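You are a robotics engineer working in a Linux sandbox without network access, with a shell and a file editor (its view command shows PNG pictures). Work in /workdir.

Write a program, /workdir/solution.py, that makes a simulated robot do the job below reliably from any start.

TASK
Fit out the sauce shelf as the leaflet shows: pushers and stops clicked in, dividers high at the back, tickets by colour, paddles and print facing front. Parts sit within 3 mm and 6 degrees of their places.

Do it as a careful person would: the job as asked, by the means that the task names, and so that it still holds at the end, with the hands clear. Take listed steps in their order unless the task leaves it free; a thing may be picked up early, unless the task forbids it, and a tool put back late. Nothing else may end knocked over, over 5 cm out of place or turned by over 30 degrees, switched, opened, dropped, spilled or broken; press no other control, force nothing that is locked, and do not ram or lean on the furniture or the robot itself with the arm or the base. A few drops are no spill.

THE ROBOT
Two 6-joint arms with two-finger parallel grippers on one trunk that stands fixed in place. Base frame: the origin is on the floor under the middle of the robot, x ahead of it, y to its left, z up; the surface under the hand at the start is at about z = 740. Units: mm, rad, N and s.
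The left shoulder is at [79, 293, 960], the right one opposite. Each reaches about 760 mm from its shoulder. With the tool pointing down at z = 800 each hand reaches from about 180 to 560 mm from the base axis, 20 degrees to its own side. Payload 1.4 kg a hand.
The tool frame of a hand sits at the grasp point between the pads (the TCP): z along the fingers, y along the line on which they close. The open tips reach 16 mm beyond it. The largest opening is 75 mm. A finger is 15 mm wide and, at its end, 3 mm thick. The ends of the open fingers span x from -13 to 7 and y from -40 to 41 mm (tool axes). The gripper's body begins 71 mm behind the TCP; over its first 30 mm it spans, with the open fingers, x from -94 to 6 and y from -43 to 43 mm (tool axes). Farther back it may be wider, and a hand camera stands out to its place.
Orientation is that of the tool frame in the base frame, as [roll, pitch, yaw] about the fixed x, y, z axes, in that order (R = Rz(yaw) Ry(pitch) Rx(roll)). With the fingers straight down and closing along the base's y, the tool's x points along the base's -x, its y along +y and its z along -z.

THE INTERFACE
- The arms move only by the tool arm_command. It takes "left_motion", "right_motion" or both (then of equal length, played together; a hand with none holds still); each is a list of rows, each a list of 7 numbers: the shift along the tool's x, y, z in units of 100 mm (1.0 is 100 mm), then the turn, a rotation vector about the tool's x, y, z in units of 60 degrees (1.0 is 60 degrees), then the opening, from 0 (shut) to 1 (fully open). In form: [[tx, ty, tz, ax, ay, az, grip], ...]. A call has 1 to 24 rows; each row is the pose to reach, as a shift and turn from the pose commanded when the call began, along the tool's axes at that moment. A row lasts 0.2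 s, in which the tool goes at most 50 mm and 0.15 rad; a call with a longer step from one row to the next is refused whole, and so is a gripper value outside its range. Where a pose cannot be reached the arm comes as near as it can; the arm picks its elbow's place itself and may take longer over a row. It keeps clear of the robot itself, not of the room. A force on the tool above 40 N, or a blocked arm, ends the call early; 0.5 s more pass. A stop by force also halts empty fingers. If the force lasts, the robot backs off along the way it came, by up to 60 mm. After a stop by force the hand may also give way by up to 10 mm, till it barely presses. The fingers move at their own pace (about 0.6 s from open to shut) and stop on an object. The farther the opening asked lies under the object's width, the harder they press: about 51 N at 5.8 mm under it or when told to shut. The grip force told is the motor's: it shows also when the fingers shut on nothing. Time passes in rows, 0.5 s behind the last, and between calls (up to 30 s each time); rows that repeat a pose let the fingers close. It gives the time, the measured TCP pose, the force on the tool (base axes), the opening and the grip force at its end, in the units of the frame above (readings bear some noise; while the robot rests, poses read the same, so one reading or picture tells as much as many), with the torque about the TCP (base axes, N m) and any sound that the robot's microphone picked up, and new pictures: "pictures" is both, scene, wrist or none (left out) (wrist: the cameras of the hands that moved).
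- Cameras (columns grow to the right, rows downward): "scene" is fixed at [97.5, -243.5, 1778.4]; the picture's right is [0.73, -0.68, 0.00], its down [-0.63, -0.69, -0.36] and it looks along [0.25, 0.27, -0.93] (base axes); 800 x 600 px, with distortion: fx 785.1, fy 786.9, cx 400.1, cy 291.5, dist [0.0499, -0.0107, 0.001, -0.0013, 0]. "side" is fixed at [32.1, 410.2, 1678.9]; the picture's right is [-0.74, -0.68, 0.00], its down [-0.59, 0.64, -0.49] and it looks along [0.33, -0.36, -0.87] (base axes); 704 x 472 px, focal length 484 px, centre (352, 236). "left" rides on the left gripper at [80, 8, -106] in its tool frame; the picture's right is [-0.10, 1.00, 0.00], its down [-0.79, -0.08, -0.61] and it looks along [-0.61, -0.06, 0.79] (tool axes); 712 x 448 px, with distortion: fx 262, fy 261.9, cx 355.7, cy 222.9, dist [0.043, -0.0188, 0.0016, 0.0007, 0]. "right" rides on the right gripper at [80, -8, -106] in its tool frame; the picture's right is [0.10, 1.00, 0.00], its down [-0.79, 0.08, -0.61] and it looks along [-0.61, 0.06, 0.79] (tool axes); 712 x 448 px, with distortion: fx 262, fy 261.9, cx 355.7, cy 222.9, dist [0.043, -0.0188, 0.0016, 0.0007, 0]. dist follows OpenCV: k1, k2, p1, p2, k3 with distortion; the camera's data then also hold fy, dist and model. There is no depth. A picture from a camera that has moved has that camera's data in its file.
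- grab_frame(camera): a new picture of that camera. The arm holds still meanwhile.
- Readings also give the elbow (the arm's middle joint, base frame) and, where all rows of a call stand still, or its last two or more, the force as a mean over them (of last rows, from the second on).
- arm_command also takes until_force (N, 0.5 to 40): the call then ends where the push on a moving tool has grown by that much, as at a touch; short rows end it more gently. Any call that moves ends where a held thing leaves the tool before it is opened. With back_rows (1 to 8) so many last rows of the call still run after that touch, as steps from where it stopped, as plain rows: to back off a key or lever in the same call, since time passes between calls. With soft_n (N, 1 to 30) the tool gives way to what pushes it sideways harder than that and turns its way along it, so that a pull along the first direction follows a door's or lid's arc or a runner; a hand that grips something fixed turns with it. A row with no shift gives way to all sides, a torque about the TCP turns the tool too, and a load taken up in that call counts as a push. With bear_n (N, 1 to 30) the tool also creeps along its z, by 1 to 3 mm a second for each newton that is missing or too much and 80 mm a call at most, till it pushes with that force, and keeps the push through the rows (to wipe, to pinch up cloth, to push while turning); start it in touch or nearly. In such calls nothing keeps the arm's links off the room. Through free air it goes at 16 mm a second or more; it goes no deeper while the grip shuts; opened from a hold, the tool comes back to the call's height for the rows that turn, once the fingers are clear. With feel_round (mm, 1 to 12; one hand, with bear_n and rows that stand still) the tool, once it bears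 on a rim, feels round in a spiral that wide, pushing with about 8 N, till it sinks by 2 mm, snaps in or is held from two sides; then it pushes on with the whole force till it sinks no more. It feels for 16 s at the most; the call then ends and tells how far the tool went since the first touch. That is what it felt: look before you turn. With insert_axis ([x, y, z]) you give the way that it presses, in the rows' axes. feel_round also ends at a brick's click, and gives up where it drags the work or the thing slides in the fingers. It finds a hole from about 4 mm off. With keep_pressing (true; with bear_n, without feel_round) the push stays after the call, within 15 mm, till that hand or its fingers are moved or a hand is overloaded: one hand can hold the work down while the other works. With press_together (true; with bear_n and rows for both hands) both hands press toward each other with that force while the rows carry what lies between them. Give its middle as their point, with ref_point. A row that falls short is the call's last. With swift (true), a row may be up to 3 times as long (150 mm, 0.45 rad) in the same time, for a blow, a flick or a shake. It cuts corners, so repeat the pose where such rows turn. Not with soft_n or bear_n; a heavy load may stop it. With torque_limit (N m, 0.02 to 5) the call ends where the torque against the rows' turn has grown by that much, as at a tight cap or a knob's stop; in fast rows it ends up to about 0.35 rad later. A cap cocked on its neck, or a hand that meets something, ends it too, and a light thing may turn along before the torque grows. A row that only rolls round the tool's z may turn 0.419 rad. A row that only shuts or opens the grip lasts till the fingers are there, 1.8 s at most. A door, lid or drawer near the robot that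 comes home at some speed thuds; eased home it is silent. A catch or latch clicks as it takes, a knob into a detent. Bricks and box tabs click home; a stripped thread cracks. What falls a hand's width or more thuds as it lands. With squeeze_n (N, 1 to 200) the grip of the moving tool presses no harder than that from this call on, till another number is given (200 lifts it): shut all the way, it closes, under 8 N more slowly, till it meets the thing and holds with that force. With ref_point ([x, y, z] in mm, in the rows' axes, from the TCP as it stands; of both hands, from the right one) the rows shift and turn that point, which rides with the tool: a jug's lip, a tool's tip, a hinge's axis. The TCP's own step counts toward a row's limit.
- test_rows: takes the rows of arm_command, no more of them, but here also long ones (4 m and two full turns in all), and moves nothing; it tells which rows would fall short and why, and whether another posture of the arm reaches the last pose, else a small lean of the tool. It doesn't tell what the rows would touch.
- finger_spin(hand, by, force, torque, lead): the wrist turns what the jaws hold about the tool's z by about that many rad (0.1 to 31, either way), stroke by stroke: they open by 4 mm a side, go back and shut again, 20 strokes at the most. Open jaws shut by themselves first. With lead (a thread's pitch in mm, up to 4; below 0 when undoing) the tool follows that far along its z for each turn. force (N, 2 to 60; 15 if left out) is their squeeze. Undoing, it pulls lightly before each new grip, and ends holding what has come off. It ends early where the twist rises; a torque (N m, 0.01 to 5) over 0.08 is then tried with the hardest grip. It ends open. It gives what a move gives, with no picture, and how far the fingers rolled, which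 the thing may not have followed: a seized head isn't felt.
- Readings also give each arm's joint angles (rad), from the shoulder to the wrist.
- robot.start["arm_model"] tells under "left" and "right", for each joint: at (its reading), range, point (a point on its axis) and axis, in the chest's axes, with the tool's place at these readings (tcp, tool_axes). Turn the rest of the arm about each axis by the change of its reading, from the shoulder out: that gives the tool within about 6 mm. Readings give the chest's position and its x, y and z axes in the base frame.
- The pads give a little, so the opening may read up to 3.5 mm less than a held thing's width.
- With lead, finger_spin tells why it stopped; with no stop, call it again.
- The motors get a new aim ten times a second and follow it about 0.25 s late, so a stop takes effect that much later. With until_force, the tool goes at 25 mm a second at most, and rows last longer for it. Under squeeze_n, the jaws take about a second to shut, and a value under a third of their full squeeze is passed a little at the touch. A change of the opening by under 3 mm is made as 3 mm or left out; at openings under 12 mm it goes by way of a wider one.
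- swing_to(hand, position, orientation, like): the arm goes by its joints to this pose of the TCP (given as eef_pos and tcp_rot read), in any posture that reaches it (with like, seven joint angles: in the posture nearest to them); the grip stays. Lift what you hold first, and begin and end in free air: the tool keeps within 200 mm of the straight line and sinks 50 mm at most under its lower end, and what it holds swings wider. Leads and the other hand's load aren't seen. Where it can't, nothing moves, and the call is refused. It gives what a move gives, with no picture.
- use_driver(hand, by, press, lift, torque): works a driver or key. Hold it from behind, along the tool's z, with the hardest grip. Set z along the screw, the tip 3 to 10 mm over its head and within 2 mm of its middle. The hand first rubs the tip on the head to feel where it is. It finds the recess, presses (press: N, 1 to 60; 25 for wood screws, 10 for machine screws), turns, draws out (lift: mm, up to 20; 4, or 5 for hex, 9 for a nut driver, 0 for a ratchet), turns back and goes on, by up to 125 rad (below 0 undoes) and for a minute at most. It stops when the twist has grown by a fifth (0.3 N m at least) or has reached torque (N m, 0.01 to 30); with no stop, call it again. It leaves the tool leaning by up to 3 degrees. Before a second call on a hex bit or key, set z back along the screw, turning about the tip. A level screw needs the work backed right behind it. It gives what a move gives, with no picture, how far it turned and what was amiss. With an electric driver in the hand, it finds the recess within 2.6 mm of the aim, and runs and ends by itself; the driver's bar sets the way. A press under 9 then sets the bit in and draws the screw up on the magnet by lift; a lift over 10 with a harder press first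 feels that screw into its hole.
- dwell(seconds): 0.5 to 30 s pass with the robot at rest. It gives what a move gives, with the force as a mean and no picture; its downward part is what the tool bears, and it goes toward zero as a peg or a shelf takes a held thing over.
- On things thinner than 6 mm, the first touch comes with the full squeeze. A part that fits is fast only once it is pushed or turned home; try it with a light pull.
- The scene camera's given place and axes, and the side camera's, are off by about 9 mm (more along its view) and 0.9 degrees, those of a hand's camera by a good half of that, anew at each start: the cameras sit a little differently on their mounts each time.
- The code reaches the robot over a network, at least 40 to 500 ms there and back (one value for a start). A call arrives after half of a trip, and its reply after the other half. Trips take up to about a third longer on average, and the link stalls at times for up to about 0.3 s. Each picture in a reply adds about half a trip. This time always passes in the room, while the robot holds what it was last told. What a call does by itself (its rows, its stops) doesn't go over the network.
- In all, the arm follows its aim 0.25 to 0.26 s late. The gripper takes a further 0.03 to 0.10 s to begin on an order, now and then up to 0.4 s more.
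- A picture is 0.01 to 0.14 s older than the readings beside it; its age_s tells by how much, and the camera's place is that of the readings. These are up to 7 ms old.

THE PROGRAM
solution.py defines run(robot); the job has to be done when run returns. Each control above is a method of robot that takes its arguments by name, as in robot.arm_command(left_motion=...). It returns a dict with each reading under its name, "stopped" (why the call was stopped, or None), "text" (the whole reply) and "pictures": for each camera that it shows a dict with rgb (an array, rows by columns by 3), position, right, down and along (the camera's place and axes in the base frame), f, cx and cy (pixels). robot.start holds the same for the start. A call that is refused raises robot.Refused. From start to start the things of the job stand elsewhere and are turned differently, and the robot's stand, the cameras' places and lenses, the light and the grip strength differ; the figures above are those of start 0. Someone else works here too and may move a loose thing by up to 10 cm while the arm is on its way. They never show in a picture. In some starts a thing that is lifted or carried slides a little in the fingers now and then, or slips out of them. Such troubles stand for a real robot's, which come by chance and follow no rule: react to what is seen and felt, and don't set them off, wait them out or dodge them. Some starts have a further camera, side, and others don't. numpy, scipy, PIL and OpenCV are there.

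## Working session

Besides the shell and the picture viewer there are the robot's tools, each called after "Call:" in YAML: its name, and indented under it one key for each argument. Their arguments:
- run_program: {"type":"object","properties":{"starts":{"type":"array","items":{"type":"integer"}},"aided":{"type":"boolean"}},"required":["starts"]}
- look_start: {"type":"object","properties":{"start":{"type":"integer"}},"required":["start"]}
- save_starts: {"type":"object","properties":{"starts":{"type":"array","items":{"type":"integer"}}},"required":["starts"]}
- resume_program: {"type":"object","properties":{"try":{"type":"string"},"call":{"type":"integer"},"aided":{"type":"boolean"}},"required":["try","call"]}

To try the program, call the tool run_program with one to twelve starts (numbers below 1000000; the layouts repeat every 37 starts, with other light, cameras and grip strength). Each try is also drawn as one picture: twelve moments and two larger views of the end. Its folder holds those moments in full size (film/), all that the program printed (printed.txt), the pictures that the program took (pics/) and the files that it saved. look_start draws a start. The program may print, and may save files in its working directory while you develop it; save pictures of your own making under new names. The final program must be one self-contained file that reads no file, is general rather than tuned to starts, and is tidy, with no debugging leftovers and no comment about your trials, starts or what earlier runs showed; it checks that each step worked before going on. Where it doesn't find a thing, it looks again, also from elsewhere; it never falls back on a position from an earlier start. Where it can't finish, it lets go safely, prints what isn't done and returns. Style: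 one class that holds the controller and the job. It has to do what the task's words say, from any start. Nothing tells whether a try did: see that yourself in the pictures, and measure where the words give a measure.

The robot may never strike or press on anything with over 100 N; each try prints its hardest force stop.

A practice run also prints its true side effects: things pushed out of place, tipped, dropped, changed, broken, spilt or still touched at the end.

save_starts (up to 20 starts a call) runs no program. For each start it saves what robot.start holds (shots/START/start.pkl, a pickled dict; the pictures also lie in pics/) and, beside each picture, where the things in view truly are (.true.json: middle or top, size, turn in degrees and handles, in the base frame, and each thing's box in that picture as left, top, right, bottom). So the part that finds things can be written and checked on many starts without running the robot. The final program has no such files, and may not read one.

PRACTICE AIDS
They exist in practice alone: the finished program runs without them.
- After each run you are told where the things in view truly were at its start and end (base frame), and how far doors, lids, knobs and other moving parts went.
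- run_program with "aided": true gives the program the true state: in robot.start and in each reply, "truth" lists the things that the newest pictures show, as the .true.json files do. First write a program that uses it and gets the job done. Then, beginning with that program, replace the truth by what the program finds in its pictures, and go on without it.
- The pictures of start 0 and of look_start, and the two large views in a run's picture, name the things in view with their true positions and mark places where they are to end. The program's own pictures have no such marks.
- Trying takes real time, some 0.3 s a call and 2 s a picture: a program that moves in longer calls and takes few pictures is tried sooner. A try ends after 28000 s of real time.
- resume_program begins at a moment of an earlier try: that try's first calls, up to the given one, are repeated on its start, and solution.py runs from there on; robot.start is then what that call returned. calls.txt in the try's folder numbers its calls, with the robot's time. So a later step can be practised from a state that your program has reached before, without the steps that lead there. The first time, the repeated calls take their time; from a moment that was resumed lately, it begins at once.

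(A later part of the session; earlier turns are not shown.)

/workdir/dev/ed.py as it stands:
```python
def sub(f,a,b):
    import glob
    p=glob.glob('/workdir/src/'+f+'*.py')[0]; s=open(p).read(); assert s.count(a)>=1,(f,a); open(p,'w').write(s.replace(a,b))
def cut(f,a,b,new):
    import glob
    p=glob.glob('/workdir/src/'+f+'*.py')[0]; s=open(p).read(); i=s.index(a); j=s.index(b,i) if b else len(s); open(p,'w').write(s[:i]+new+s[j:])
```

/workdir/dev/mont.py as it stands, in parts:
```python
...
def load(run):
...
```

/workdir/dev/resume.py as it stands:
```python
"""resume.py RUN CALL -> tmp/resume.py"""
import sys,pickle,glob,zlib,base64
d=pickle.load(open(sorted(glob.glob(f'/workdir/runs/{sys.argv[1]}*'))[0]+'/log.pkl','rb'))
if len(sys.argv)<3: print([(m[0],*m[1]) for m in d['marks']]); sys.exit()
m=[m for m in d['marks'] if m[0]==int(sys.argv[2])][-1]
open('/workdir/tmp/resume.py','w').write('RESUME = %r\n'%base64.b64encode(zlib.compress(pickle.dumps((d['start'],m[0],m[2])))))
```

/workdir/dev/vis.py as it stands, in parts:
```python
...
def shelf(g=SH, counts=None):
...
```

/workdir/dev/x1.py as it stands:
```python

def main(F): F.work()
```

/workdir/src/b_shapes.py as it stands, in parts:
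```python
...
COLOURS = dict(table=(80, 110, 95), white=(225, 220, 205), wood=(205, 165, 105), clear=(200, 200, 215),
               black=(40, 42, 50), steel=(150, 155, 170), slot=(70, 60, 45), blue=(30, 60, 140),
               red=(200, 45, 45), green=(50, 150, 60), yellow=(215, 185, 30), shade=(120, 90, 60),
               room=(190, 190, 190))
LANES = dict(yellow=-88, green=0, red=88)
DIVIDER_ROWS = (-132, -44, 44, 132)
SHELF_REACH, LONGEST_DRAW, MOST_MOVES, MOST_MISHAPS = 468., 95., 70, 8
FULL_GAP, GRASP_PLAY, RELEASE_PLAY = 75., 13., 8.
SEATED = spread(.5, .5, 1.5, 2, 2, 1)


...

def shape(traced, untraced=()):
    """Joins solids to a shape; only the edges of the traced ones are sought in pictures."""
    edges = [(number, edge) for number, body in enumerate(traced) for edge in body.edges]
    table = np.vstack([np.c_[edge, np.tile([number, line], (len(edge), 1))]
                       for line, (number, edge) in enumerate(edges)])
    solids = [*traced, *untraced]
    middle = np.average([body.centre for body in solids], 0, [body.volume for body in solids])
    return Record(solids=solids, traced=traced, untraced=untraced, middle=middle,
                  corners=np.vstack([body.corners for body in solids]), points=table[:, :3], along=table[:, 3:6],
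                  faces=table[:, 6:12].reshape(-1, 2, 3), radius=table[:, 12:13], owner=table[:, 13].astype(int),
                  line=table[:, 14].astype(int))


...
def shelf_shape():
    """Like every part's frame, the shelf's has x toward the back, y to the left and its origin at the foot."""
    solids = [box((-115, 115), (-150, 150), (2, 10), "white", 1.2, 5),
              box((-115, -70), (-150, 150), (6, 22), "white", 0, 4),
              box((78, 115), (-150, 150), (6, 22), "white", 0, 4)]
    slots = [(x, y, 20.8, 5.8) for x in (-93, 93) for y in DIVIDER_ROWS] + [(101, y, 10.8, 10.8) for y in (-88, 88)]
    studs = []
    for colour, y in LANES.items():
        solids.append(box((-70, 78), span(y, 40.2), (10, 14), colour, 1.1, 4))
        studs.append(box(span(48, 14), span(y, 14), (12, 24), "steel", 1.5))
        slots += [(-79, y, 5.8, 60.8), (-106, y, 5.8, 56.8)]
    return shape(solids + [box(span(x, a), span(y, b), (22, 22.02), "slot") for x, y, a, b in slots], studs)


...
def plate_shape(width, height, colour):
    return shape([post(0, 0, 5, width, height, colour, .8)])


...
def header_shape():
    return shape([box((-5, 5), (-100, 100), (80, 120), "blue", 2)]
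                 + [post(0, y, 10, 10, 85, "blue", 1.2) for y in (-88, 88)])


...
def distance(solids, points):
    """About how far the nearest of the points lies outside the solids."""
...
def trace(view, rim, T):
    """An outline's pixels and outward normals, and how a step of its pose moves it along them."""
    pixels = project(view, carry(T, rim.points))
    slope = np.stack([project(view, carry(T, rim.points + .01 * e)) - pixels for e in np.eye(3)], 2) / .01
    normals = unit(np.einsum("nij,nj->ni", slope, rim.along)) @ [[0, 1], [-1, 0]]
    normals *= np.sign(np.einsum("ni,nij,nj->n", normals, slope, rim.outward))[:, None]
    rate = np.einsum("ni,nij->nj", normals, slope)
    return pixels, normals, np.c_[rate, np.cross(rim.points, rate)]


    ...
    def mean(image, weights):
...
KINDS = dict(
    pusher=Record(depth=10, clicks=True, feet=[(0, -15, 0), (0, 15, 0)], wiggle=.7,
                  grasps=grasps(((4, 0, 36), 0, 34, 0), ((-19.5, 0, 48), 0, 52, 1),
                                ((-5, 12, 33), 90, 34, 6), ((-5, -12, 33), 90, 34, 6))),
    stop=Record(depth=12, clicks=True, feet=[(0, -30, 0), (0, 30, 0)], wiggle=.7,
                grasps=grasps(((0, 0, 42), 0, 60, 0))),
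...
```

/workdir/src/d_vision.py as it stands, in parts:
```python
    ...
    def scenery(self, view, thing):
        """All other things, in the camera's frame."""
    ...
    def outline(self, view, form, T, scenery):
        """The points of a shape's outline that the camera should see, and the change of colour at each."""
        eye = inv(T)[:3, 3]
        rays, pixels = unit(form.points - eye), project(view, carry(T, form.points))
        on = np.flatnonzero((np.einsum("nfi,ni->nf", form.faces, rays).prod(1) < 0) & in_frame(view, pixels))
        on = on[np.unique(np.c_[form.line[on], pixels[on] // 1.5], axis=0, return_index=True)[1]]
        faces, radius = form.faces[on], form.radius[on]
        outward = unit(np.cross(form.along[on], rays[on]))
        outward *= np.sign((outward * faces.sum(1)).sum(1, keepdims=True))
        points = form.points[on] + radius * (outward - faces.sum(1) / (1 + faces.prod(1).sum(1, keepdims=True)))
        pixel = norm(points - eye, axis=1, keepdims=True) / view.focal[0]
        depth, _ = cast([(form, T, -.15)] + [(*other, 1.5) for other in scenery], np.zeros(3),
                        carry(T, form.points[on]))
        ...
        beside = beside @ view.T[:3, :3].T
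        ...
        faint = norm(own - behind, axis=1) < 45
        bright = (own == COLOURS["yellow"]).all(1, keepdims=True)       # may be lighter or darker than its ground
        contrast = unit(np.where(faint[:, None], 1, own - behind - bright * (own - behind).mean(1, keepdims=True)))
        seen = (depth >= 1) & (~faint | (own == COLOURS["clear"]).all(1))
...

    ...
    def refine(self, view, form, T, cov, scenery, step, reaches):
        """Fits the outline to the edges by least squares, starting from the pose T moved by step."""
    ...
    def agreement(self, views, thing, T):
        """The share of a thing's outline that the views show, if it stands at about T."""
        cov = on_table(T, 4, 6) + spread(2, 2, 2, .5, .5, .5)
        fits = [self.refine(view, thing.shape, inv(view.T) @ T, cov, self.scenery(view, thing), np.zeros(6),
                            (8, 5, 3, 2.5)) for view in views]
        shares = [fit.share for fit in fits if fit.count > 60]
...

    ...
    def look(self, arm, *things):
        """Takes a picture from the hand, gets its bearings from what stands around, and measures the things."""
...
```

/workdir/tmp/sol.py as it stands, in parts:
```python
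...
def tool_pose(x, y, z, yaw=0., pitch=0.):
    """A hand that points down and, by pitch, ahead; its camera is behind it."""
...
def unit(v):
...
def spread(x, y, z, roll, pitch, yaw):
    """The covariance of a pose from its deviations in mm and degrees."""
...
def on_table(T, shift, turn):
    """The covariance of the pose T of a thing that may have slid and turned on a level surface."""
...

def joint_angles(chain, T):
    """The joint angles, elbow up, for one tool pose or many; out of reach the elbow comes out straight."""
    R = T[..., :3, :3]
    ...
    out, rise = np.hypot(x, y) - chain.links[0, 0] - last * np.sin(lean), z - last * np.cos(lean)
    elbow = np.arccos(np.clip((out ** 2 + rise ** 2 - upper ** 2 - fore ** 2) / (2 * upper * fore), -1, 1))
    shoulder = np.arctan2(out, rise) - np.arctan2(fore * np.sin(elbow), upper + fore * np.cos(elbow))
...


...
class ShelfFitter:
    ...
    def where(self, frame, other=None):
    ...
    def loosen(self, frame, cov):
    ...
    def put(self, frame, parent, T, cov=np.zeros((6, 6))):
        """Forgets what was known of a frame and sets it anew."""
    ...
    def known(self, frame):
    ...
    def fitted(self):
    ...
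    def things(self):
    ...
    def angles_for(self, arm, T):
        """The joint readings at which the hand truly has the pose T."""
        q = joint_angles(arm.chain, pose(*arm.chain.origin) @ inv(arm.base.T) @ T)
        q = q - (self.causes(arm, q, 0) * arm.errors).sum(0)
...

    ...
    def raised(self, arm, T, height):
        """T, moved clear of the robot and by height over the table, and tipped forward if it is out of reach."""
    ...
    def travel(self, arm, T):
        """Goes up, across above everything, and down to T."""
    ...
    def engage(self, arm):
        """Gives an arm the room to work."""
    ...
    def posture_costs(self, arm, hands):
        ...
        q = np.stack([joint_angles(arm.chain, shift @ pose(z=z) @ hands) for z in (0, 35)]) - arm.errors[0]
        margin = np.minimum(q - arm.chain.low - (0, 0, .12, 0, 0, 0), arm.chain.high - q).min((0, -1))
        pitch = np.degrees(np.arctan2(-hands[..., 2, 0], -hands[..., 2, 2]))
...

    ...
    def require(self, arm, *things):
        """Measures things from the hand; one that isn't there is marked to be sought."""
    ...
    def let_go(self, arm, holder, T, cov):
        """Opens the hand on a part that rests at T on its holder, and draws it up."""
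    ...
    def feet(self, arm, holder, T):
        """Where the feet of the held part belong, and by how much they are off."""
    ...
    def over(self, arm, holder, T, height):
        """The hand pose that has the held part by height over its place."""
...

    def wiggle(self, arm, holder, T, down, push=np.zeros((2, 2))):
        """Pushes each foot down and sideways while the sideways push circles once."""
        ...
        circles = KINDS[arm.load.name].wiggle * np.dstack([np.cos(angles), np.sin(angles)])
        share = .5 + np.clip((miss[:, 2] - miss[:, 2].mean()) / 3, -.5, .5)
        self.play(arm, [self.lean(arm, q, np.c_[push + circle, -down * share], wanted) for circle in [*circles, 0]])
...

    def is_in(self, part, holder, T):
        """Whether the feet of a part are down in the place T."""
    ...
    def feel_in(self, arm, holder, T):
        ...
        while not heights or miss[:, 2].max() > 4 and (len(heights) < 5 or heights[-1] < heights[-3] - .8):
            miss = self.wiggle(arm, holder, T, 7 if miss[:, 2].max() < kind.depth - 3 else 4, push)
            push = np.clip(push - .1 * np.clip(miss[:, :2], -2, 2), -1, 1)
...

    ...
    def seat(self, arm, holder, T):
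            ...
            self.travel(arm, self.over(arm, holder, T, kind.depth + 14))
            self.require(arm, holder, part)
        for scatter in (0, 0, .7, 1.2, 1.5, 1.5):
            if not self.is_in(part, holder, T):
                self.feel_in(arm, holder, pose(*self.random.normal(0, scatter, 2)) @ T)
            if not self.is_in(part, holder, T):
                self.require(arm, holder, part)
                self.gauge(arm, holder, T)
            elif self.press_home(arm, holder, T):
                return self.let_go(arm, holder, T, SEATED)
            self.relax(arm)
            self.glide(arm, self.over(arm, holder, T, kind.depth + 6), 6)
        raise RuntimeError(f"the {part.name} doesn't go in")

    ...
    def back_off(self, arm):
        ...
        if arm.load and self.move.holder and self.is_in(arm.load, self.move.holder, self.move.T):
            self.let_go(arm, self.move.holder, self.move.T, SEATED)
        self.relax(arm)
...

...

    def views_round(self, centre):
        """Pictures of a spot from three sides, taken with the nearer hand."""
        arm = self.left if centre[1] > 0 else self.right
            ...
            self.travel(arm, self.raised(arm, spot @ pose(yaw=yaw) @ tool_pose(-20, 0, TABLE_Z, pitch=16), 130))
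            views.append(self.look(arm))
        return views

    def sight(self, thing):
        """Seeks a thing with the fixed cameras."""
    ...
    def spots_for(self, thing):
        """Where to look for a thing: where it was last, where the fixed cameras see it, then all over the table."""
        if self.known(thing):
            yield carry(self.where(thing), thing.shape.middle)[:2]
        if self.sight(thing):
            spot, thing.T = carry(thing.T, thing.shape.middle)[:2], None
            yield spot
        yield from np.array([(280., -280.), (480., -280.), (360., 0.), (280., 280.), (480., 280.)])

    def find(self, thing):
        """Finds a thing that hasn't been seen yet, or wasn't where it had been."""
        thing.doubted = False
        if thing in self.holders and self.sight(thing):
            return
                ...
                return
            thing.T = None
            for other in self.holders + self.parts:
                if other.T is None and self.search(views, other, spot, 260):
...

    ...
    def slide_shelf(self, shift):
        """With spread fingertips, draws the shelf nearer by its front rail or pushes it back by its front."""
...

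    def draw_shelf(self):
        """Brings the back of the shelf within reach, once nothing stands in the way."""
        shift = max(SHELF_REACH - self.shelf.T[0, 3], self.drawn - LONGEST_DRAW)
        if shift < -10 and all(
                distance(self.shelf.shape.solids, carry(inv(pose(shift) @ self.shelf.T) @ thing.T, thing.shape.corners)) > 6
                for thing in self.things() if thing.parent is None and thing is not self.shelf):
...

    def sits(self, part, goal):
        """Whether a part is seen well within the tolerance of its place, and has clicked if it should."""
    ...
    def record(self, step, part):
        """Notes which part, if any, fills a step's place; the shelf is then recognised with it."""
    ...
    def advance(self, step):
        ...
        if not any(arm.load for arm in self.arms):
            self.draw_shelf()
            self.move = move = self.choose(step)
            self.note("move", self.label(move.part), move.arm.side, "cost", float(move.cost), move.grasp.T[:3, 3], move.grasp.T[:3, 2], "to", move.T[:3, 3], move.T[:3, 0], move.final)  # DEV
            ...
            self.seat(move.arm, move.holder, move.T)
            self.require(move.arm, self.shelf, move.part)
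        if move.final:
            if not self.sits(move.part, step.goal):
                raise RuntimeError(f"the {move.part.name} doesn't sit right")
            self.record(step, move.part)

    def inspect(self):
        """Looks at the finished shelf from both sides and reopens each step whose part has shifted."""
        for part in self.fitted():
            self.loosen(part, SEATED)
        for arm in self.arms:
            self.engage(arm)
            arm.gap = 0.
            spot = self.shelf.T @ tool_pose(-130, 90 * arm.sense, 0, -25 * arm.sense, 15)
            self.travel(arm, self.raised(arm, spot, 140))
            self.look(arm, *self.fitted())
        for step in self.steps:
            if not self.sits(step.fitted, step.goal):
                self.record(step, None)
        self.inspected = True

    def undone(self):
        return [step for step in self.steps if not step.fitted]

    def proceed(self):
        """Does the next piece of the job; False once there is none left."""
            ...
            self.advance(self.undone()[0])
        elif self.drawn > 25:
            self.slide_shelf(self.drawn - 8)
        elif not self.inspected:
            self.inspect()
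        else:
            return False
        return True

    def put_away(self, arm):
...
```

View /workdir/tmp/a.png

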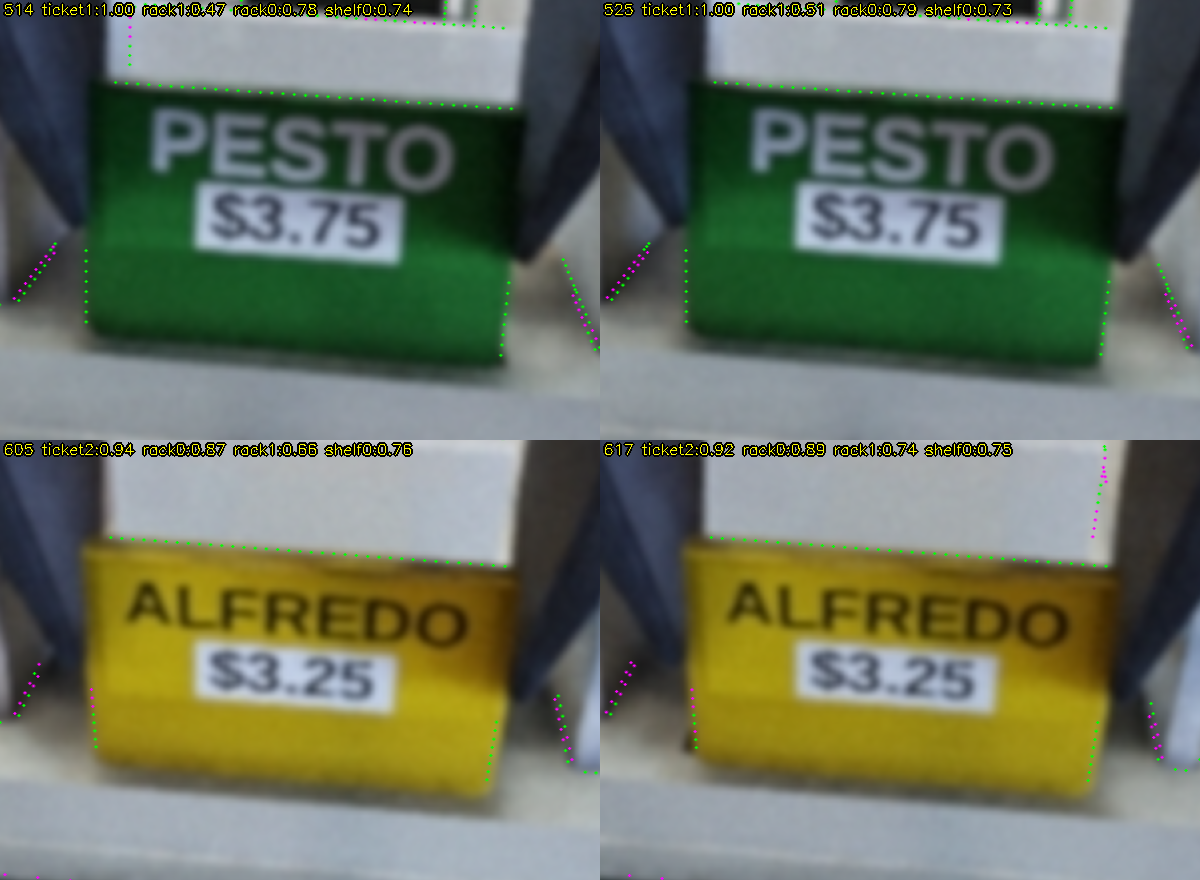

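```bash
cd /workdir && export OMP_NUM_THREADS=1 && cat > tmp/ed3.py <<'E'
import sys; sys.path.insert(0,'dev')
from ed import *
sub('a','out of reach the elbow comes out straight.','out of reach the elbow is nearly straight.')
sub('a','/ (2 * upper * fore), -1, 1))','/ (2 * upper * fore), -1, straightest))')
sub('a','def joint_angles(chain, T):','def joint_angles(chain, T, straightest=1.):')
sub('e','inv(arm.base.T) @ T)','inv(arm.base.T) @ T, .975)')
sub('f','(0, 0, .12, 0, 0, 0)','(0, 0, .22, 0, 0, 0)')
sub('b','(80, 120), "blue", 2)','(79, 120), "blue", 2)')
sub('b','(-150, 150), (2, 10), "white", 1.2, 5)','(-150, 150), (1.5, 10), "white", .7, 5)')
sub('b','''def shape(traced, untraced=()):
    """Joins solids to a shape; only the edges of the traced ones are sought in pictures."""''','''def shape(traced, untraced=(), by_hue=False):
    """Joins solids to a shape. The edges of the traced ones are sought in pictures, by hue alone if told so."""''')
sub('b','middle=middle,\n','middle=middle, by_hue=by_hue,\n')
sub('b','height, colour, .8)])','height, colour, .8)], by_hue=colour in LANES)')
sub('d','''        bright = (own == COLOURS["yellow"]).all(1, keepdims=True)       # may be lighter or darker than its ground
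''','')
sub('d','own - behind - bright * (own - behind).mean(1, keepdims=True)','own - behind - form.by_hue * (own - behind).mean(1)[:, None]')
sub('b','''    return pixels, normals, np.c_[rate, np.cross(rim.points, rate)]''','''    grain = np.maximum(1, norm(rate, axis=1, keepdims=True) / 3)        # very near edges count in coarser pixels
    return pixels, normals * grain, np.c_[rate, np.cross(rim.points, rate)] / grain''')
sub('d','''        fits = [self.refine(view, thing.shape, inv(view.T) @ T, cov, self.scenery(view, thing), np.zeros(6),
                            (8, 5, 3, 2.5)) for view in views]''','''        fits = [self.refine(view, thing.whole or thing.shape, inv(view.T) @ T, cov, self.scenery(view, thing),
                            np.zeros(6), (8, 5, 3, 2.5)) for view in views]''')
sub('b','SEATED = spread(.5, .5, 1.5, 2, 2, 1)\n','')
open('src/b_shapes.py','a').write('''
def in_seat(part):
    """The covariance of the pose of a part in its seat, where it may stand high or lean about its feet."""
    hinge = np.r_[0, 0, 0, unit(np.array(KINDS[part.name].feet[1]))]
    return spread(.4, .4, 1.5, .8, .8, .4) + np.outer(hinge, hinge) * np.radians(3) ** 2

''')
sub('g','self.let_go(arm, holder, T, SEATED)','self.let_go(arm, holder, T, in_seat(part))')
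sub('g','self.move.T, SEATED)','self.move.T, in_seat(arm.load))')
cut('g','    def wiggle(','        share = .5','''    def wiggle(self, arm, holder, T, down, size=1., push=np.zeros((2, 2))):
        """Pushes each foot down and sideways while a further sideways push circles once."""
        kind, (wanted, miss) = KINDS[arm.load.name], self.feet(arm, holder, T)
        q = self.angles_for(arm, self.over(arm, holder, T, miss[:, 2].mean()))
        angles = self.random.normal(self.random.uniform(0, 2 * np.pi), norm(kind.feet[0]) / 70, 2)
        angles = angles + np.pi / 2 * np.arange(4)[:, None]
        circles = size * kind.wiggle * np.dstack([np.cos(angles), np.sin(angles)])
''')
sub('g','else 4, push)','else 4,\n                               .8 + GROW * min(len(heights), 4), push)')
sub('b','FULL_GAP, GRASP','GROW = .2\nFULL_GAP, GRASP')
sub('g','''            self.require(arm, holder, part)
        for scatter in (0, 0, .7, 1.2, 1.5, 1.5):
            if not self.is_in(part, holder, T):
''','''        for scatter in (0, 0, .7, 1.2, 1.5, 1.5):
            if not self.is_in(part, holder, T):
                self.require(arm, holder, part)
''')
sub('g','''                self.require(arm, holder, part)
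                self.gauge''','''                self.gauge''')
sub('g','kind.depth + 6), 6)','kind.depth + 11), 6)')
# finding
sub('h','''    def views_round(self, centre):
        """Pictures of a spot from three sides, taken with the nearer hand."""''','''    def views_round(self, centre, things):
        """Pictures of a spot from three sides, taken with the nearer hand, which measures the things."""''')
sub('h','views.append(self.look(arm))','views.append(self.look(arm, *things))')
cut('h','        if thing in self.holders and self.sight','            thing.T = None\n            for other','''        if self.known(thing):
            self.loosen(thing, on_table(thing.T, 4, 2) if thing in self.holders else spread(3, 3, 3, 3, 3, 3))
        elif thing in self.holders and self.sight(thing):
            return
        for spot in self.spots_for(thing):
            views = self.views_round(spot, [thing] if self.known(thing) else [])
            if self.known(thing) and self.agreement(views, thing, self.where(thing)) > .65:
                return
''')
cut('h','    def draw_shelf','                distance(self.shelf','''    def draw_shelf(self):
        """Brings the back of the shelf within easy reach, once nothing stands in the way."""
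        shift = max(SHELF_REACH - (self.shelf.T - self.left.base.T)[0, 3], self.drawn - LONGEST_DRAW)
        if shift < -18 and all(
''')
sub('b','= 468., 95.','= 392., 100.')
sub('h','''            self.draw_shelf()
''','''            if all(part.name == "pusher" for part in self.parts if part.parent is self.shelf):
                self.draw_shelf()
''')
sub('h','self.drawn > 25','self.drawn > 30')
sub('h','''            self.require(move.arm, self.shelf, move.part)
        if move.final:
            if not self.sits(move.part, step.goal):
                raise RuntimeError(f"the {move.part.name} doesn't sit right")
            self.record(step, move.part)
''','''        if move.final:
            missing = self.look(move.arm, self.shelf, move.part).missing
            self.record(step, move.part)
            if missing or not self.sits(move.part, step.goal):
                self.inspect()
''')
cut('h','    def inspect','    def undone','''    def inspect(self):
        """Looks at the shelf from both sides and reopens each step whose part isn't in its place."""
        steps, missing = [step for step in self.steps if step.fitted], []
        for step in steps:
            self.put(step.fitted, self.shelf, step.goal, in_seat(step.fitted))
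        for arm in self.arms:
            self.engage(arm)
            arm.gap = FULL_GAP
            self.travel(arm, self.raised(arm, self.shelf.T @ tool_pose(-80, 70 * arm.sense, 215, -8 * arm.sense, 25), 0))
            missing += self.look(arm, self.shelf, *self.fitted()).missing
        for step in steps:
            step.fitted.doubted = missing.count(step.fitted) == 2
            if step.fitted.doubted or not self.sits(step.fitted, step.goal):
                self.record(step, None)
        if len(self.fitted()) < len(steps):
            raise RuntimeError(f"a {self.undone()[0].parts[0].name} doesn't sit right")
        self.inspected = True

''')
sub('h','''        elif self.drawn > 30:
            self.slide_shelf(self.drawn - 8)
        elif not self.inspected:
            self.inspect()
''','''        elif not self.inspected:
            self.inspect()
        elif self.drawn > 30:
            self.inspected = False
            self.slide_shelf(self.drawn - 8)
''')
E
python tmp/ed3.py; python dev/build.py dev/x1.py;  (python tmp/u4.py 0 2 4 > tmp/o1 & python tmp/u4.py 8 10 11 16 > tmp/o2; wait); cat tmp/o1 tmp/o2; python dev/resume.py 029_start2
```

```text
0 [410.  60.] Pl15 Pr0> Pl15 Pr45> Pr15 Sr15 Sr15 Sr15 Dl23 Dl15 Dl15 Dl15* Tr15 Tr15 Tr15 Hl30 4.7s
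2 [460. 110.] Pl7 Pr38* Pr15> Pl15 Sl38! Sr23 Sr23 Dl23 Dl15 Dl15 Dl15* Tr45 Tr23 Tr23 Hl45 3.6s
4 [510. -40.] DRAW Pr30* Pr8> Pr45> Pr15 Pr15> Pr45> Pr15 Sr15 Sr23 Sr30 Dl52* Dl38 Dl23 Dl15* Tr23 Tr30 Tr23 Hl60* 6.4s
8 [410. -90.] Pr15 Pr0 Pr-7 Sr15 Sr15 Sr15 Dr30 Dl38 Dl15 Dl15* Tr15 Tr15 Tr15 Hl52 4.4s
10 [560.  10.] DRAW Pr38* Pr23* Pr15 Sr23 Sr30 Sr38! Dl45 Dl23 Dl23 Dl15* Tr30 Tr38 Tr23 Hl60* 2.4s
11 [560. -90.] [1. 0. 0.] [1. 0. 0.] [-0.3 -1.   0. ] DRAW Pr15> Pr-37> Pl30* Pr8> Pr52> Pr15 Pr23*> Pr45*> Pr15 Sr23 Sr23 Sr38! Dr52* Dl45 Dl30 Dl15* Tr30 Tr38 Tr23 Hl68* 12.9s
16 [560. -40.] DRAW Pr30* Pr15 Pr15> Pr45> Pr15 Sr23 Sr23 Sr38! Dl52* Dl38 Dl23 Dl15* Tr30 Tr38 Tr23 Hl60* 3.6s
[(0, 0), (76, 1), (110, 2), (134, 2), (174, 3), (208, 4), (244, 5), (280, 6), (310, 7), (339, 8), (372, 9), (405, 10), (453, 11), (482, 12), (513, 13), (550, 13), (619, 13), (657, 13), (702, 13), (741, 13), (764, 13), (812, 14), (821, 13), (848, 13)]
```

```bash
cd /workdir && wc -l src/*.py dev/x1.py && cat src/h_job.py
```

```text
  141 src/a_geometry.py
  273 src/b_shapes.py
  163 src/c_filter.py
  220 src/d_vision.py
  113 src/e_motion.py
   96 src/f_plan.py
  162 src/g_handle.py
  244 src/h_job.py
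    2 dev/x1.py
 1414 total
    # ------------------------------------------------------------ finding things

    def views_round(self, centre, things):
        """Pictures of a spot from three sides, taken with the nearer hand, which measures the things."""
        arm = self.left if centre[1] > 0 else self.right
        self.engage(arm)
        arm.gap, views, way = 0., [], centre - arm.chain.origin[:2]
        spot = pose(*arm.chain.origin[:2], yaw=np.degrees(np.arctan2(way[1], way[0]))) @ pose(np.clip(norm(way), 250, 420))
        for yaw in (-60, 0, 60):
            self.travel(arm, self.raised(arm, spot @ pose(yaw=yaw) @ tool_pose(-20, 0, TABLE_Z, pitch=16), 130))
            views.append(self.look(arm, *things))
        return views

    def sight(self, thing):
        """Seeks a thing with the fixed cameras."""
        for arm in self.arms:
            self.park(arm)
        for camera in self.cameras.values():
            view = self.snap(camera)
            if self.search([view], thing, (470, 0), 500):
                self.observe(view, thing, .55)
                self.loosen(thing, on_table(thing.T, 4, 1))
                return True
        return False

    def spots_for(self, thing):
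        """Where to look for a thing: where it was last, where the fixed cameras see it, then all over the table."""
        if self.known(thing):
            yield carry(self.where(thing), thing.shape.middle)[:2]
        if self.sight(thing):
            spot, thing.T = carry(thing.T, thing.shape.middle)[:2], None
            yield spot
        yield from np.array([(280., -280.), (480., -280.), (360., 0.), (280., 280.), (480., 280.)])

    def find(self, thing):
        """Finds a thing that hasn't been seen yet, or wasn't where it had been."""
        thing.doubted = False
        if self.known(thing):
            self.loosen(thing, on_table(thing.T, 4, 2) if thing in self.holders else spread(3, 3, 3, 3, 3, 3))
        elif thing in self.holders and self.sight(thing):
            return
        for spot in self.spots_for(thing):
            views = self.views_round(spot, [thing] if self.known(thing) else [])
            if self.known(thing) and self.agreement(views, thing, self.where(thing)) > .65:
                return
            thing.T = None
            for other in self.holders + self.parts:
                if other.T is None and self.search(views, other, spot, 260):
                    self.observe(views[-1], other, .55)
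            if self.known(thing):
                return
        raise RuntimeError(f"a {thing.name} is nowhere to be seen")

    def calibrate(self, arm):
        """Shows the hand's camera its fingers and the shelf in several postures."""
        self.engage(arm)
        x, y = self.shelf.T[:2, 3]
        for number, (back, aside, up, yaw, pitch, gap) in enumerate((
                (70, 60, 170, 0, 10, 75), (20, 110, 130, 65, 15, 35), (130, 40, 110, -15, 0, 8), (40, 60, 120, 5, 32, 55))):
            arm.gap = gap
            self.travel(arm, tool_pose(x - back, y + arm.sense * aside, TABLE_Z + up, -arm.sense * yaw, pitch))
            view = self.snap(arm.camera)
            self.observe(view, arm.hand, .55)
            if number == 0:
                self.accept(view, self.best_fit(view, self.shelf, spread(3, 3, 3, 1, 1, 1)), .55)
            for thing in self.holders:
                self.observe(view, thing)
        arm.calibrated = True

    def take_stock(self):
        """Makes sure that the arms are calibrated and that the place of everything is known."""
        for thing in self.holders:
            if thing.doubted or thing.T is None:
                self.find(thing)
        for arm in self.arms:
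            if not arm.calibrated:
                self.calibrate(arm)
        for thing in self.parts:
            if thing.doubted or thing.T is None:
                self.find(thing)
        if not self.table.any():
            corners = np.vstack([carry(self.where(thing), thing.shape.corners) for thing in self.things()])
            self.table = ConvexHull(corners[:, :2]).equations

    # ------------------------------------------------------------ the job

    def slide_shelf(self, shift):
        """With spread fingertips, draws the shelf nearer by its front rail or pushes it back by its front."""
        way, track, force = np.sign(shift), self.shelf.T, 7.
        touch = tool_pose(-132, 0, 19, pitch=45) if way > 0 else tool_pose(-66, 0, 28.5, pitch=20)
        heading = np.array((1, 0, 0) if way > 0 else (-1, 0, -.3))
        arm = self.left if track[1, 3] > 0 else self.right
        self.engage(arm)
        arm.gap = FULL_GAP
        self.travel(arm, track @ pose(-12 * way, 0, 30) @ touch)
        self.require(arm, self.shelf)
        track, done, trim = self.shelf.T, 0., np.zeros(2)
        self.settle(arm, track @ pose(-8 * way) @ touch, 1.5, 8)
        self.glide(arm, track @ touch, 4)
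        while (shift - done) * way > 5 and force < 22:
            step = np.clip(shift - done, -12, 12)
            hands = [pose(done + ahead, *trim) @ track @ touch for ahead in np.linspace(0, step, 4)]
            self.play(arm, [self.lean(arm, self.angles_for(arm, T), force * heading, T[:3, 3]) for T in hands])
            self.shelf.T = pose((self.where(arm.hand, self.shelf) - touch)[0, 3]) @ self.shelf.T
            self.loosen(self.shelf, on_table(self.shelf.T, 3, 1))
            self.require(arm, self.shelf)
            went = (self.shelf.T - track)[0, 3] - done
            done, self.drawn = done + went, self.drawn - went
            trim = np.clip(trim - .3 * (self.where(arm.hand) - track @ touch)[1:3, 3], -8, 8)
            force = max(force + 1.6 * (1 - went / step), 1)
            self.note("slide", float(done), float(force), pose_step(inv(track) @ self.shelf.T) * [1, 1, 1, 57, 57, 57], (self.where(arm.hand, self.shelf) - touch)[:3, 3])  # DEV
        self.relax(arm)
        self.glide(arm, self.shelf.T @ pose(-12 * way, 0, 4) @ touch, 6)
        if force >= 22:
            raise RuntimeError("the shelf doesn't slide")

    def draw_shelf(self):
        """Brings the back of the shelf within easy reach, once nothing stands in the way."""
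        shift = max(SHELF_REACH - (self.shelf.T - self.left.base.T)[0, 3], self.drawn - LONGEST_DRAW)
        if shift < -18 and all(
                distance(self.shelf.shape.solids, carry(inv(pose(shift) @ self.shelf.T) @ thing.T, thing.shape.corners)) > 6
                for thing in self.things() if thing.parent is None and thing is not self.shelf):
            self.slide_shelf(shift)

    def sits(self, part, goal):
        """Whether a part is seen well within the tolerance of its place, and has clicked if it should."""
        T = self.where(part, self.shelf)
        shift, turn = carry(T - goal, part.shape.middle), pose_step(inv(goal) @ T)[3:]
        self.note("sits", self.label(part), shift, turn * 57)  # DEV
        return (max(norm(shift[:2]), shift[2]) < 2.3 and norm(turn) < np.radians(4.5)
                and (part.clicked or not KINDS[part.name].clicks))

    def record(self, step, part):
        """Notes which part, if any, fills a step's place; the shelf is then recognised with it."""
        step.fitted, self.shelf.whole = part, self.shelf.shape
        for done in self.steps:
            if done.fitted:
                self.shelf.whole = joined(self.shelf.whole, done.fitted.shape, done.goal)

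    def choose(self, step):
        """The best next move for a step; a part that is at the place already comes before any other."""
        parts = [part for part in step.parts if part not in self.fitted()]
        there = [part for part in parts if norm((self.where(part, self.shelf) - step.goal)[:3, 3]) < 25]
        moves = [move for move in (self.plan(part, step.goal) for part in there or parts) if move]
        if not moves:
            raise RuntimeError(f"no hand can bring a {parts[0].name} to its place")
        return min(moves, key=lambda move: move.cost)

    def advance(self, step):
        """Makes the next move toward filling a step's place."""
        self.inspected = False
        if not any(arm.load for arm in self.arms):
            if all(part.name == "pusher" for part in self.parts if part.parent is self.shelf):
                self.draw_shelf()
            self.move = move = self.choose(step)
            self.note("move", self.label(move.part), move.arm.side, "cost", float(move.cost), move.grasp.T[:3, 3], move.grasp.T[:3, 2], "to", move.T[:3, 3], move.T[:3, 0], move.final)  # DEV
            self.grip(move.arm, move.part, move.grasp)
            if not (move.final and self.is_in(move.part, self.shelf, move.T)):
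                self.lift(move.arm)
        move = self.move
        if move.part.name == "pusher" and not move.final:
            self.set_down(move.arm, move.holder, move.T)
        else:
            self.seat(move.arm, move.holder, move.T)
        if move.final:
            missing = self.look(move.arm, self.shelf, move.part).missing
            self.record(step, move.part)
            if missing or not self.sits(move.part, step.goal):
                self.inspect()

    def inspect(self):
        """Looks at the shelf from both sides and reopens each step whose part isn't in its place."""
        steps, missing = [step for step in self.steps if step.fitted], []
        for step in steps:
            self.put(step.fitted, self.shelf, step.goal, in_seat(step.fitted))
        for arm in self.arms:
            self.engage(arm)
            arm.gap = FULL_GAP
            self.travel(arm, self.raised(arm, self.shelf.T @ tool_pose(-80, 70 * arm.sense, 215, -8 * arm.sense, 25), 0))
            missing += self.look(arm, self.shelf, *self.fitted()).missing
        for step in steps:
            step.fitted.doubted = missing.count(step.fitted) == 2
            if step.fitted.doubted or not self.sits(step.fitted, step.goal):
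                self.record(step, None)
        if len(self.fitted()) < len(steps):
            raise RuntimeError(f"a {self.undone()[0].parts[0].name} doesn't sit right")
        self.inspected = True

    def undone(self):
        return [step for step in self.steps if not step.fitted]

    def proceed(self):
        """Does the next piece of the job; False once there is none left."""
        self.note("mark", len(self.fitted()))  # DEV
        self.take_stock()
        if self.undone():
            self.advance(self.undone()[0])
        elif not self.inspected:
            self.inspect()
        elif self.drawn > 30:
            self.inspected = False
            self.slide_shelf(self.drawn - 8)
        else:
            return False
        return True

    def put_away(self, arm):
        """Puts what the hand still holds down on the nearest free spot of the table."""
        part, T = arm.load, self.where(arm.load)
        spot = min(self.free_spots(part), key=lambda spot: norm((spot - T)[:2, 3]), default=T)
        corners = carry(T, part.shape.corners)
        self.set_down(arm, None, pose(*spot[:2, 3] - corners.mean(0)[:2], TABLE_Z - corners[:, 2].min()) @ T)

    def attempt(self, action, *arguments):
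        """Runs an action, and gives None if it meets with a mishap."""
        try:
            return action(*arguments)
        except (RuntimeError, self.robot.Refused) as mishap:
            print("Mishap:", mishap)
            self.note("MISHAP", str(mishap))  # DEV
            return None

    def work(self):
        mishaps = 0
        for _ in range(MOST_MOVES):
            outcome = self.attempt(self.proceed)
            if outcome is None:
                mishaps += 1
                for arm in self.arms:
                    self.attempt(self.back_off, arm)
            if outcome is False or mishaps == MOST_MISHAPS:
                break
        for arm in sorted(self.arms, key=lambda arm: not arm.load):
            if arm.load:
                self.attempt(self.put_away, arm)
            self.attempt(self.park, arm)
        if self.undone():
            print("Not fitted:", ", ".join(step.parts[0].name for step in self.undone()))
        if self.drawn > 30:
            print("The shelf has not been pushed back to its place.")


def run(robot):
    ShelfFitter(robot).work()
```

```bash
cd /workdir && cat src/g_handle.py && cat dev/x1.py
```

```text
    # ------------------------------------------------------------ handling

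    def holds(self, arm):
        return abs(self.reading[arm.side + "_finger_gap"] - arm.grasp.width + 1) < 2.8

    def require(self, arm, *things):
        """Measures things from the hand; one that isn't there is marked to be sought."""
        for thing in self.look(arm, *things).missing:
            if thing is not arm.load:
                thing.doubted = True
                raise RuntimeError(f"the {thing.name} isn't where it was")
        if arm.load and not self.holds(arm):
            raise RuntimeError(f"the {arm.load.name} has left the hand")

    def take_over(self, arm, part):
        """The part now rides in the hand, whose pads have centred and squared it."""
        arm.load = part
        self.hand_to(part, arm.hand, seen_from(inv(arm.grasp.T), spread(.7, 3, .7, 4, 1, 4)))
        weight = inv(seen_from(inv(arm.grasp.T), spread(99, .15, 99, .25, 99, .25)))
        self.correct(self.relation(part, arm.hand)[1], weight, weight @ pose_step(inv(arm.grasp.T @ part.T)), 0)

    def grip(self, arm, part, grasp):
        self.engage(arm)
        arm.gap, arm.grasp = min(grasp.width + GRASP_PLAY, FULL_GAP), grasp
        self.travel(arm, self.raised(arm, pose(z=45) @ self.where(part) @ grasp.T, 72))
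        self.require(arm, part)
        self.glide(arm, pose(z=28) @ self.where(part) @ grasp.T, 10)
        self.settle(arm, self.where(part) @ grasp.T, 1.5, 8)
        self.look(arm, part)
        self.note("grasp", part.name, pose_step(grasp.T @ self.where(part, arm.hand)) * [1, 1, 1, 57, 57, 57])  # DEV
        if norm((self.where(part) @ grasp.T - self.where(arm.hand))[:3, 3]) > 2:
            self.settle(arm, self.where(part) @ grasp.T, 1.5, 8)
        self.open_to(arm, 0)
        if not self.holds(arm):
            part.shunned.append((arm, grasp))
            self.note("gap", self.reading[arm.side + "_finger_gap"])  # DEV
            raise RuntimeError(f"the hand missed the {part.name}")
        self.take_over(arm, part)

    def lift(self, arm):
        self.glide(arm, pose(z=22) @ self.where(arm.hand), 6)
        self.glide(arm, self.raised(arm, pose(z=30) @ self.where(arm.hand), 0))
        self.require(arm, arm.load)
        self.note("held", arm.load.name, pose_step(arm.grasp.T @ arm.load.T) * [1, 1, 1, 57, 57, 57], self.reading[arm.side + "_finger_gap"])  # DEV

    def relax(self, arm):
        self.play(arm, np.linspace(arm.aim, arm.q + arm.bias, 4)[1:])

    def let_go(self, arm, holder, T, cov):
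        """Opens the hand on a part that rests at T on its holder, and draws it up."""
        self.relax(arm)
        self.open_to(arm, arm.grasp.width + RELEASE_PLAY)
        self.put(arm.load, holder, T, cov)
        arm.load = None
        self.glide(arm, pose(z=40) @ self.where(arm.hand), 10)

    def feet(self, arm, holder, T):
        """Where the feet of the held part belong, and by how much they are off."""
        feet = KINDS[arm.load.name].feet
        wanted = carry(self.where(holder) @ T, feet)
        return wanted, carry(self.where(arm.load), feet) - wanted

    def over(self, arm, holder, T, height):
        """The hand pose that has the held part by height over its place."""
        return pose(z=height) @ (self.where(holder) @ T if holder else T) @ inv(arm.load.T)

    def wiggle(self, arm, holder, T, down, size=1., push=np.zeros((2, 2))):
        """Pushes each foot down and sideways while a further sideways push circles once."""
        kind, (wanted, miss) = KINDS[arm.load.name], self.feet(arm, holder, T)
        q = self.angles_for(arm, self.over(arm, holder, T, miss[:, 2].mean()))
        angles = self.random.normal(self.random.uniform(0, 2 * np.pi), norm(kind.feet[0]) / 70, 2)
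        angles = angles + np.pi / 2 * np.arange(4)[:, None]
        circles = size * kind.wiggle * np.dstack([np.cos(angles), np.sin(angles)])
        share = .5 + np.clip((miss[:, 2] - miss[:, 2].mean()) / 3, -.5, .5)
        self.play(arm, [self.lean(arm, q, np.c_[push + circle, -down * share], wanted) for circle in [*circles, 0]])
        miss = self.feet(arm, holder, T)[1]
        self.note("wiggle", down, miss.ravel(), push.ravel(), self.reading[arm.side + "_contact_force"], self.reading.get("heard"))  # DEV
        return miss

    def is_in(self, part, holder, T):
        """Whether the feet of a part are down in the place T."""
        miss = carry(self.where(part, holder) - T, KINDS[part.name].feet)
        return miss[:, 2].max() < 4 and norm(miss, axis=1).max() < 9

    def feel_in(self, arm, holder, T):
        """Lowers the held part on its place and wiggles it for as long as it sinks."""
        kind, push, heights = KINDS[arm.load.name], np.zeros((2, 2)), []
        self.settle(arm, self.over(arm, holder, T, kind.depth + 3), 1.5, 6, carry(arm.load.T, kind.feet))
        self.glide(arm, self.over(arm, holder, T, kind.depth - 2.5), 3)
        miss = self.feet(arm, holder, T)[1]
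        self.note("above", miss.ravel())  # DEV
        while not heights or miss[:, 2].max() > 4 and (len(heights) < 5 or heights[-1] < heights[-3] - .8):
            miss = self.wiggle(arm, holder, T, 7 if miss[:, 2].max() < kind.depth - 3 else 4,
                               .8 + GROW * min(len(heights), 4), push)
            push = np.clip(push - .1 * np.clip(miss[:, :2], -2, 2), -1, 1)
            heights.append(miss[:, 2].mean())
        self.loosen(holder, on_table(holder.T, .7, .2))

    def gauge(self, arm, holder, T):
        """A foot that stays out stands on the rim, which tells how far from the camera the held part is."""
        part, kind = arm.load, KINDS[arm.load.name]
        ray = np.r_[unit(self.where(arm.camera, part)[:3, 3]), 0, 0, 0]
        self.loosen(part, 4 * np.outer(ray, ray))
        heights = self.feet(arm, holder, T)[1][:, 2]
        rise = np.r_[0, 0, 1, np.cross(kind.feet[heights.argmax()], (0, 0, 1))]
        before = part.T  # DEV
        self.correct(self.relation(part, holder)[1], np.outer(rise, rise),
                     rise * np.clip(kind.depth - .7 - heights.max(), -3, 3), 0)
        self.note("gauge", heights, pose_step(inv(before) @ part.T) * [1, 1, 1, 57, 57, 57])  # DEV

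    def press_home(self, arm, holder, T):
        """Pushes the held part down; one that should click gets more and more force until it does."""
        if not KINDS[arm.load.name].clicks:
            self.wiggle(arm, holder, T, 8)
            return True
        for force in (14, 22, 30, 36):
            self.wiggle(arm, holder, T, force)
            if arm.load.clicked:
                return True
        return False

    def seat(self, arm, holder, T):
        """Feels the held part into its place, a little farther off at each try, pushes it home and lets go."""
        part, kind = arm.load, KINDS[arm.load.name]
        if not self.is_in(part, holder, T):
            part.clicked = False
            self.travel(arm, self.over(arm, holder, T, kind.depth + 14))
        for scatter in (0, 0, .7, 1.2, 1.5, 1.5):
            if not self.is_in(part, holder, T):
                self.require(arm, holder, part)
                self.feel_in(arm, holder, pose(*self.random.normal(0, scatter, 2)) @ T)
            if not self.is_in(part, holder, T):
                self.gauge(arm, holder, T)
            elif self.press_home(arm, holder, T):
                return self.let_go(arm, holder, T, in_seat(part))
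            self.relax(arm)
            self.glide(arm, self.over(arm, holder, T, kind.depth + 11), 6)
        raise RuntimeError(f"the {part.name} doesn't go in")

    def set_down(self, arm, holder, T):
        """Stands the held part on a level surface and lets go."""
        part = arm.load
        self.travel(arm, self.over(arm, holder, T, 18))
        self.require(arm, part)
        self.settle(arm, self.over(arm, holder, T, 3), 2, 6)
        self.play(arm, [self.lean(arm, self.angles_for(arm, self.over(arm, holder, T, -1)), (0, 0, -force),
                                  carry(self.where(part), part.shape.middle)) for force in (2, 3, 4)])
        self.let_go(arm, holder, T, on_table(T, 2.5, 3))

    def back_off(self, arm):
        """After a mishap: lets go of what isn't properly held or is in its place already, and rises into free air."""
        arm.bias = np.zeros(6)
        if arm.load and not self.holds(arm):
            self.put(arm.load, None, self.where(arm.load))
            arm.load.doubted, arm.load = True, None
        if arm.load and self.move.holder and self.is_in(arm.load, self.move.holder, self.move.T):
            self.let_go(arm, self.move.holder, self.move.T, in_seat(arm.load))
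        self.relax(arm)
        if not arm.load:
            self.open_to(arm, max(arm.gap, self.reading[arm.side + "_finger_gap"] + 5))
        self.glide(arm, self.raised(arm, pose(z=10) @ self.where(arm.hand), 90), 10)


def main(F): F.work()
```

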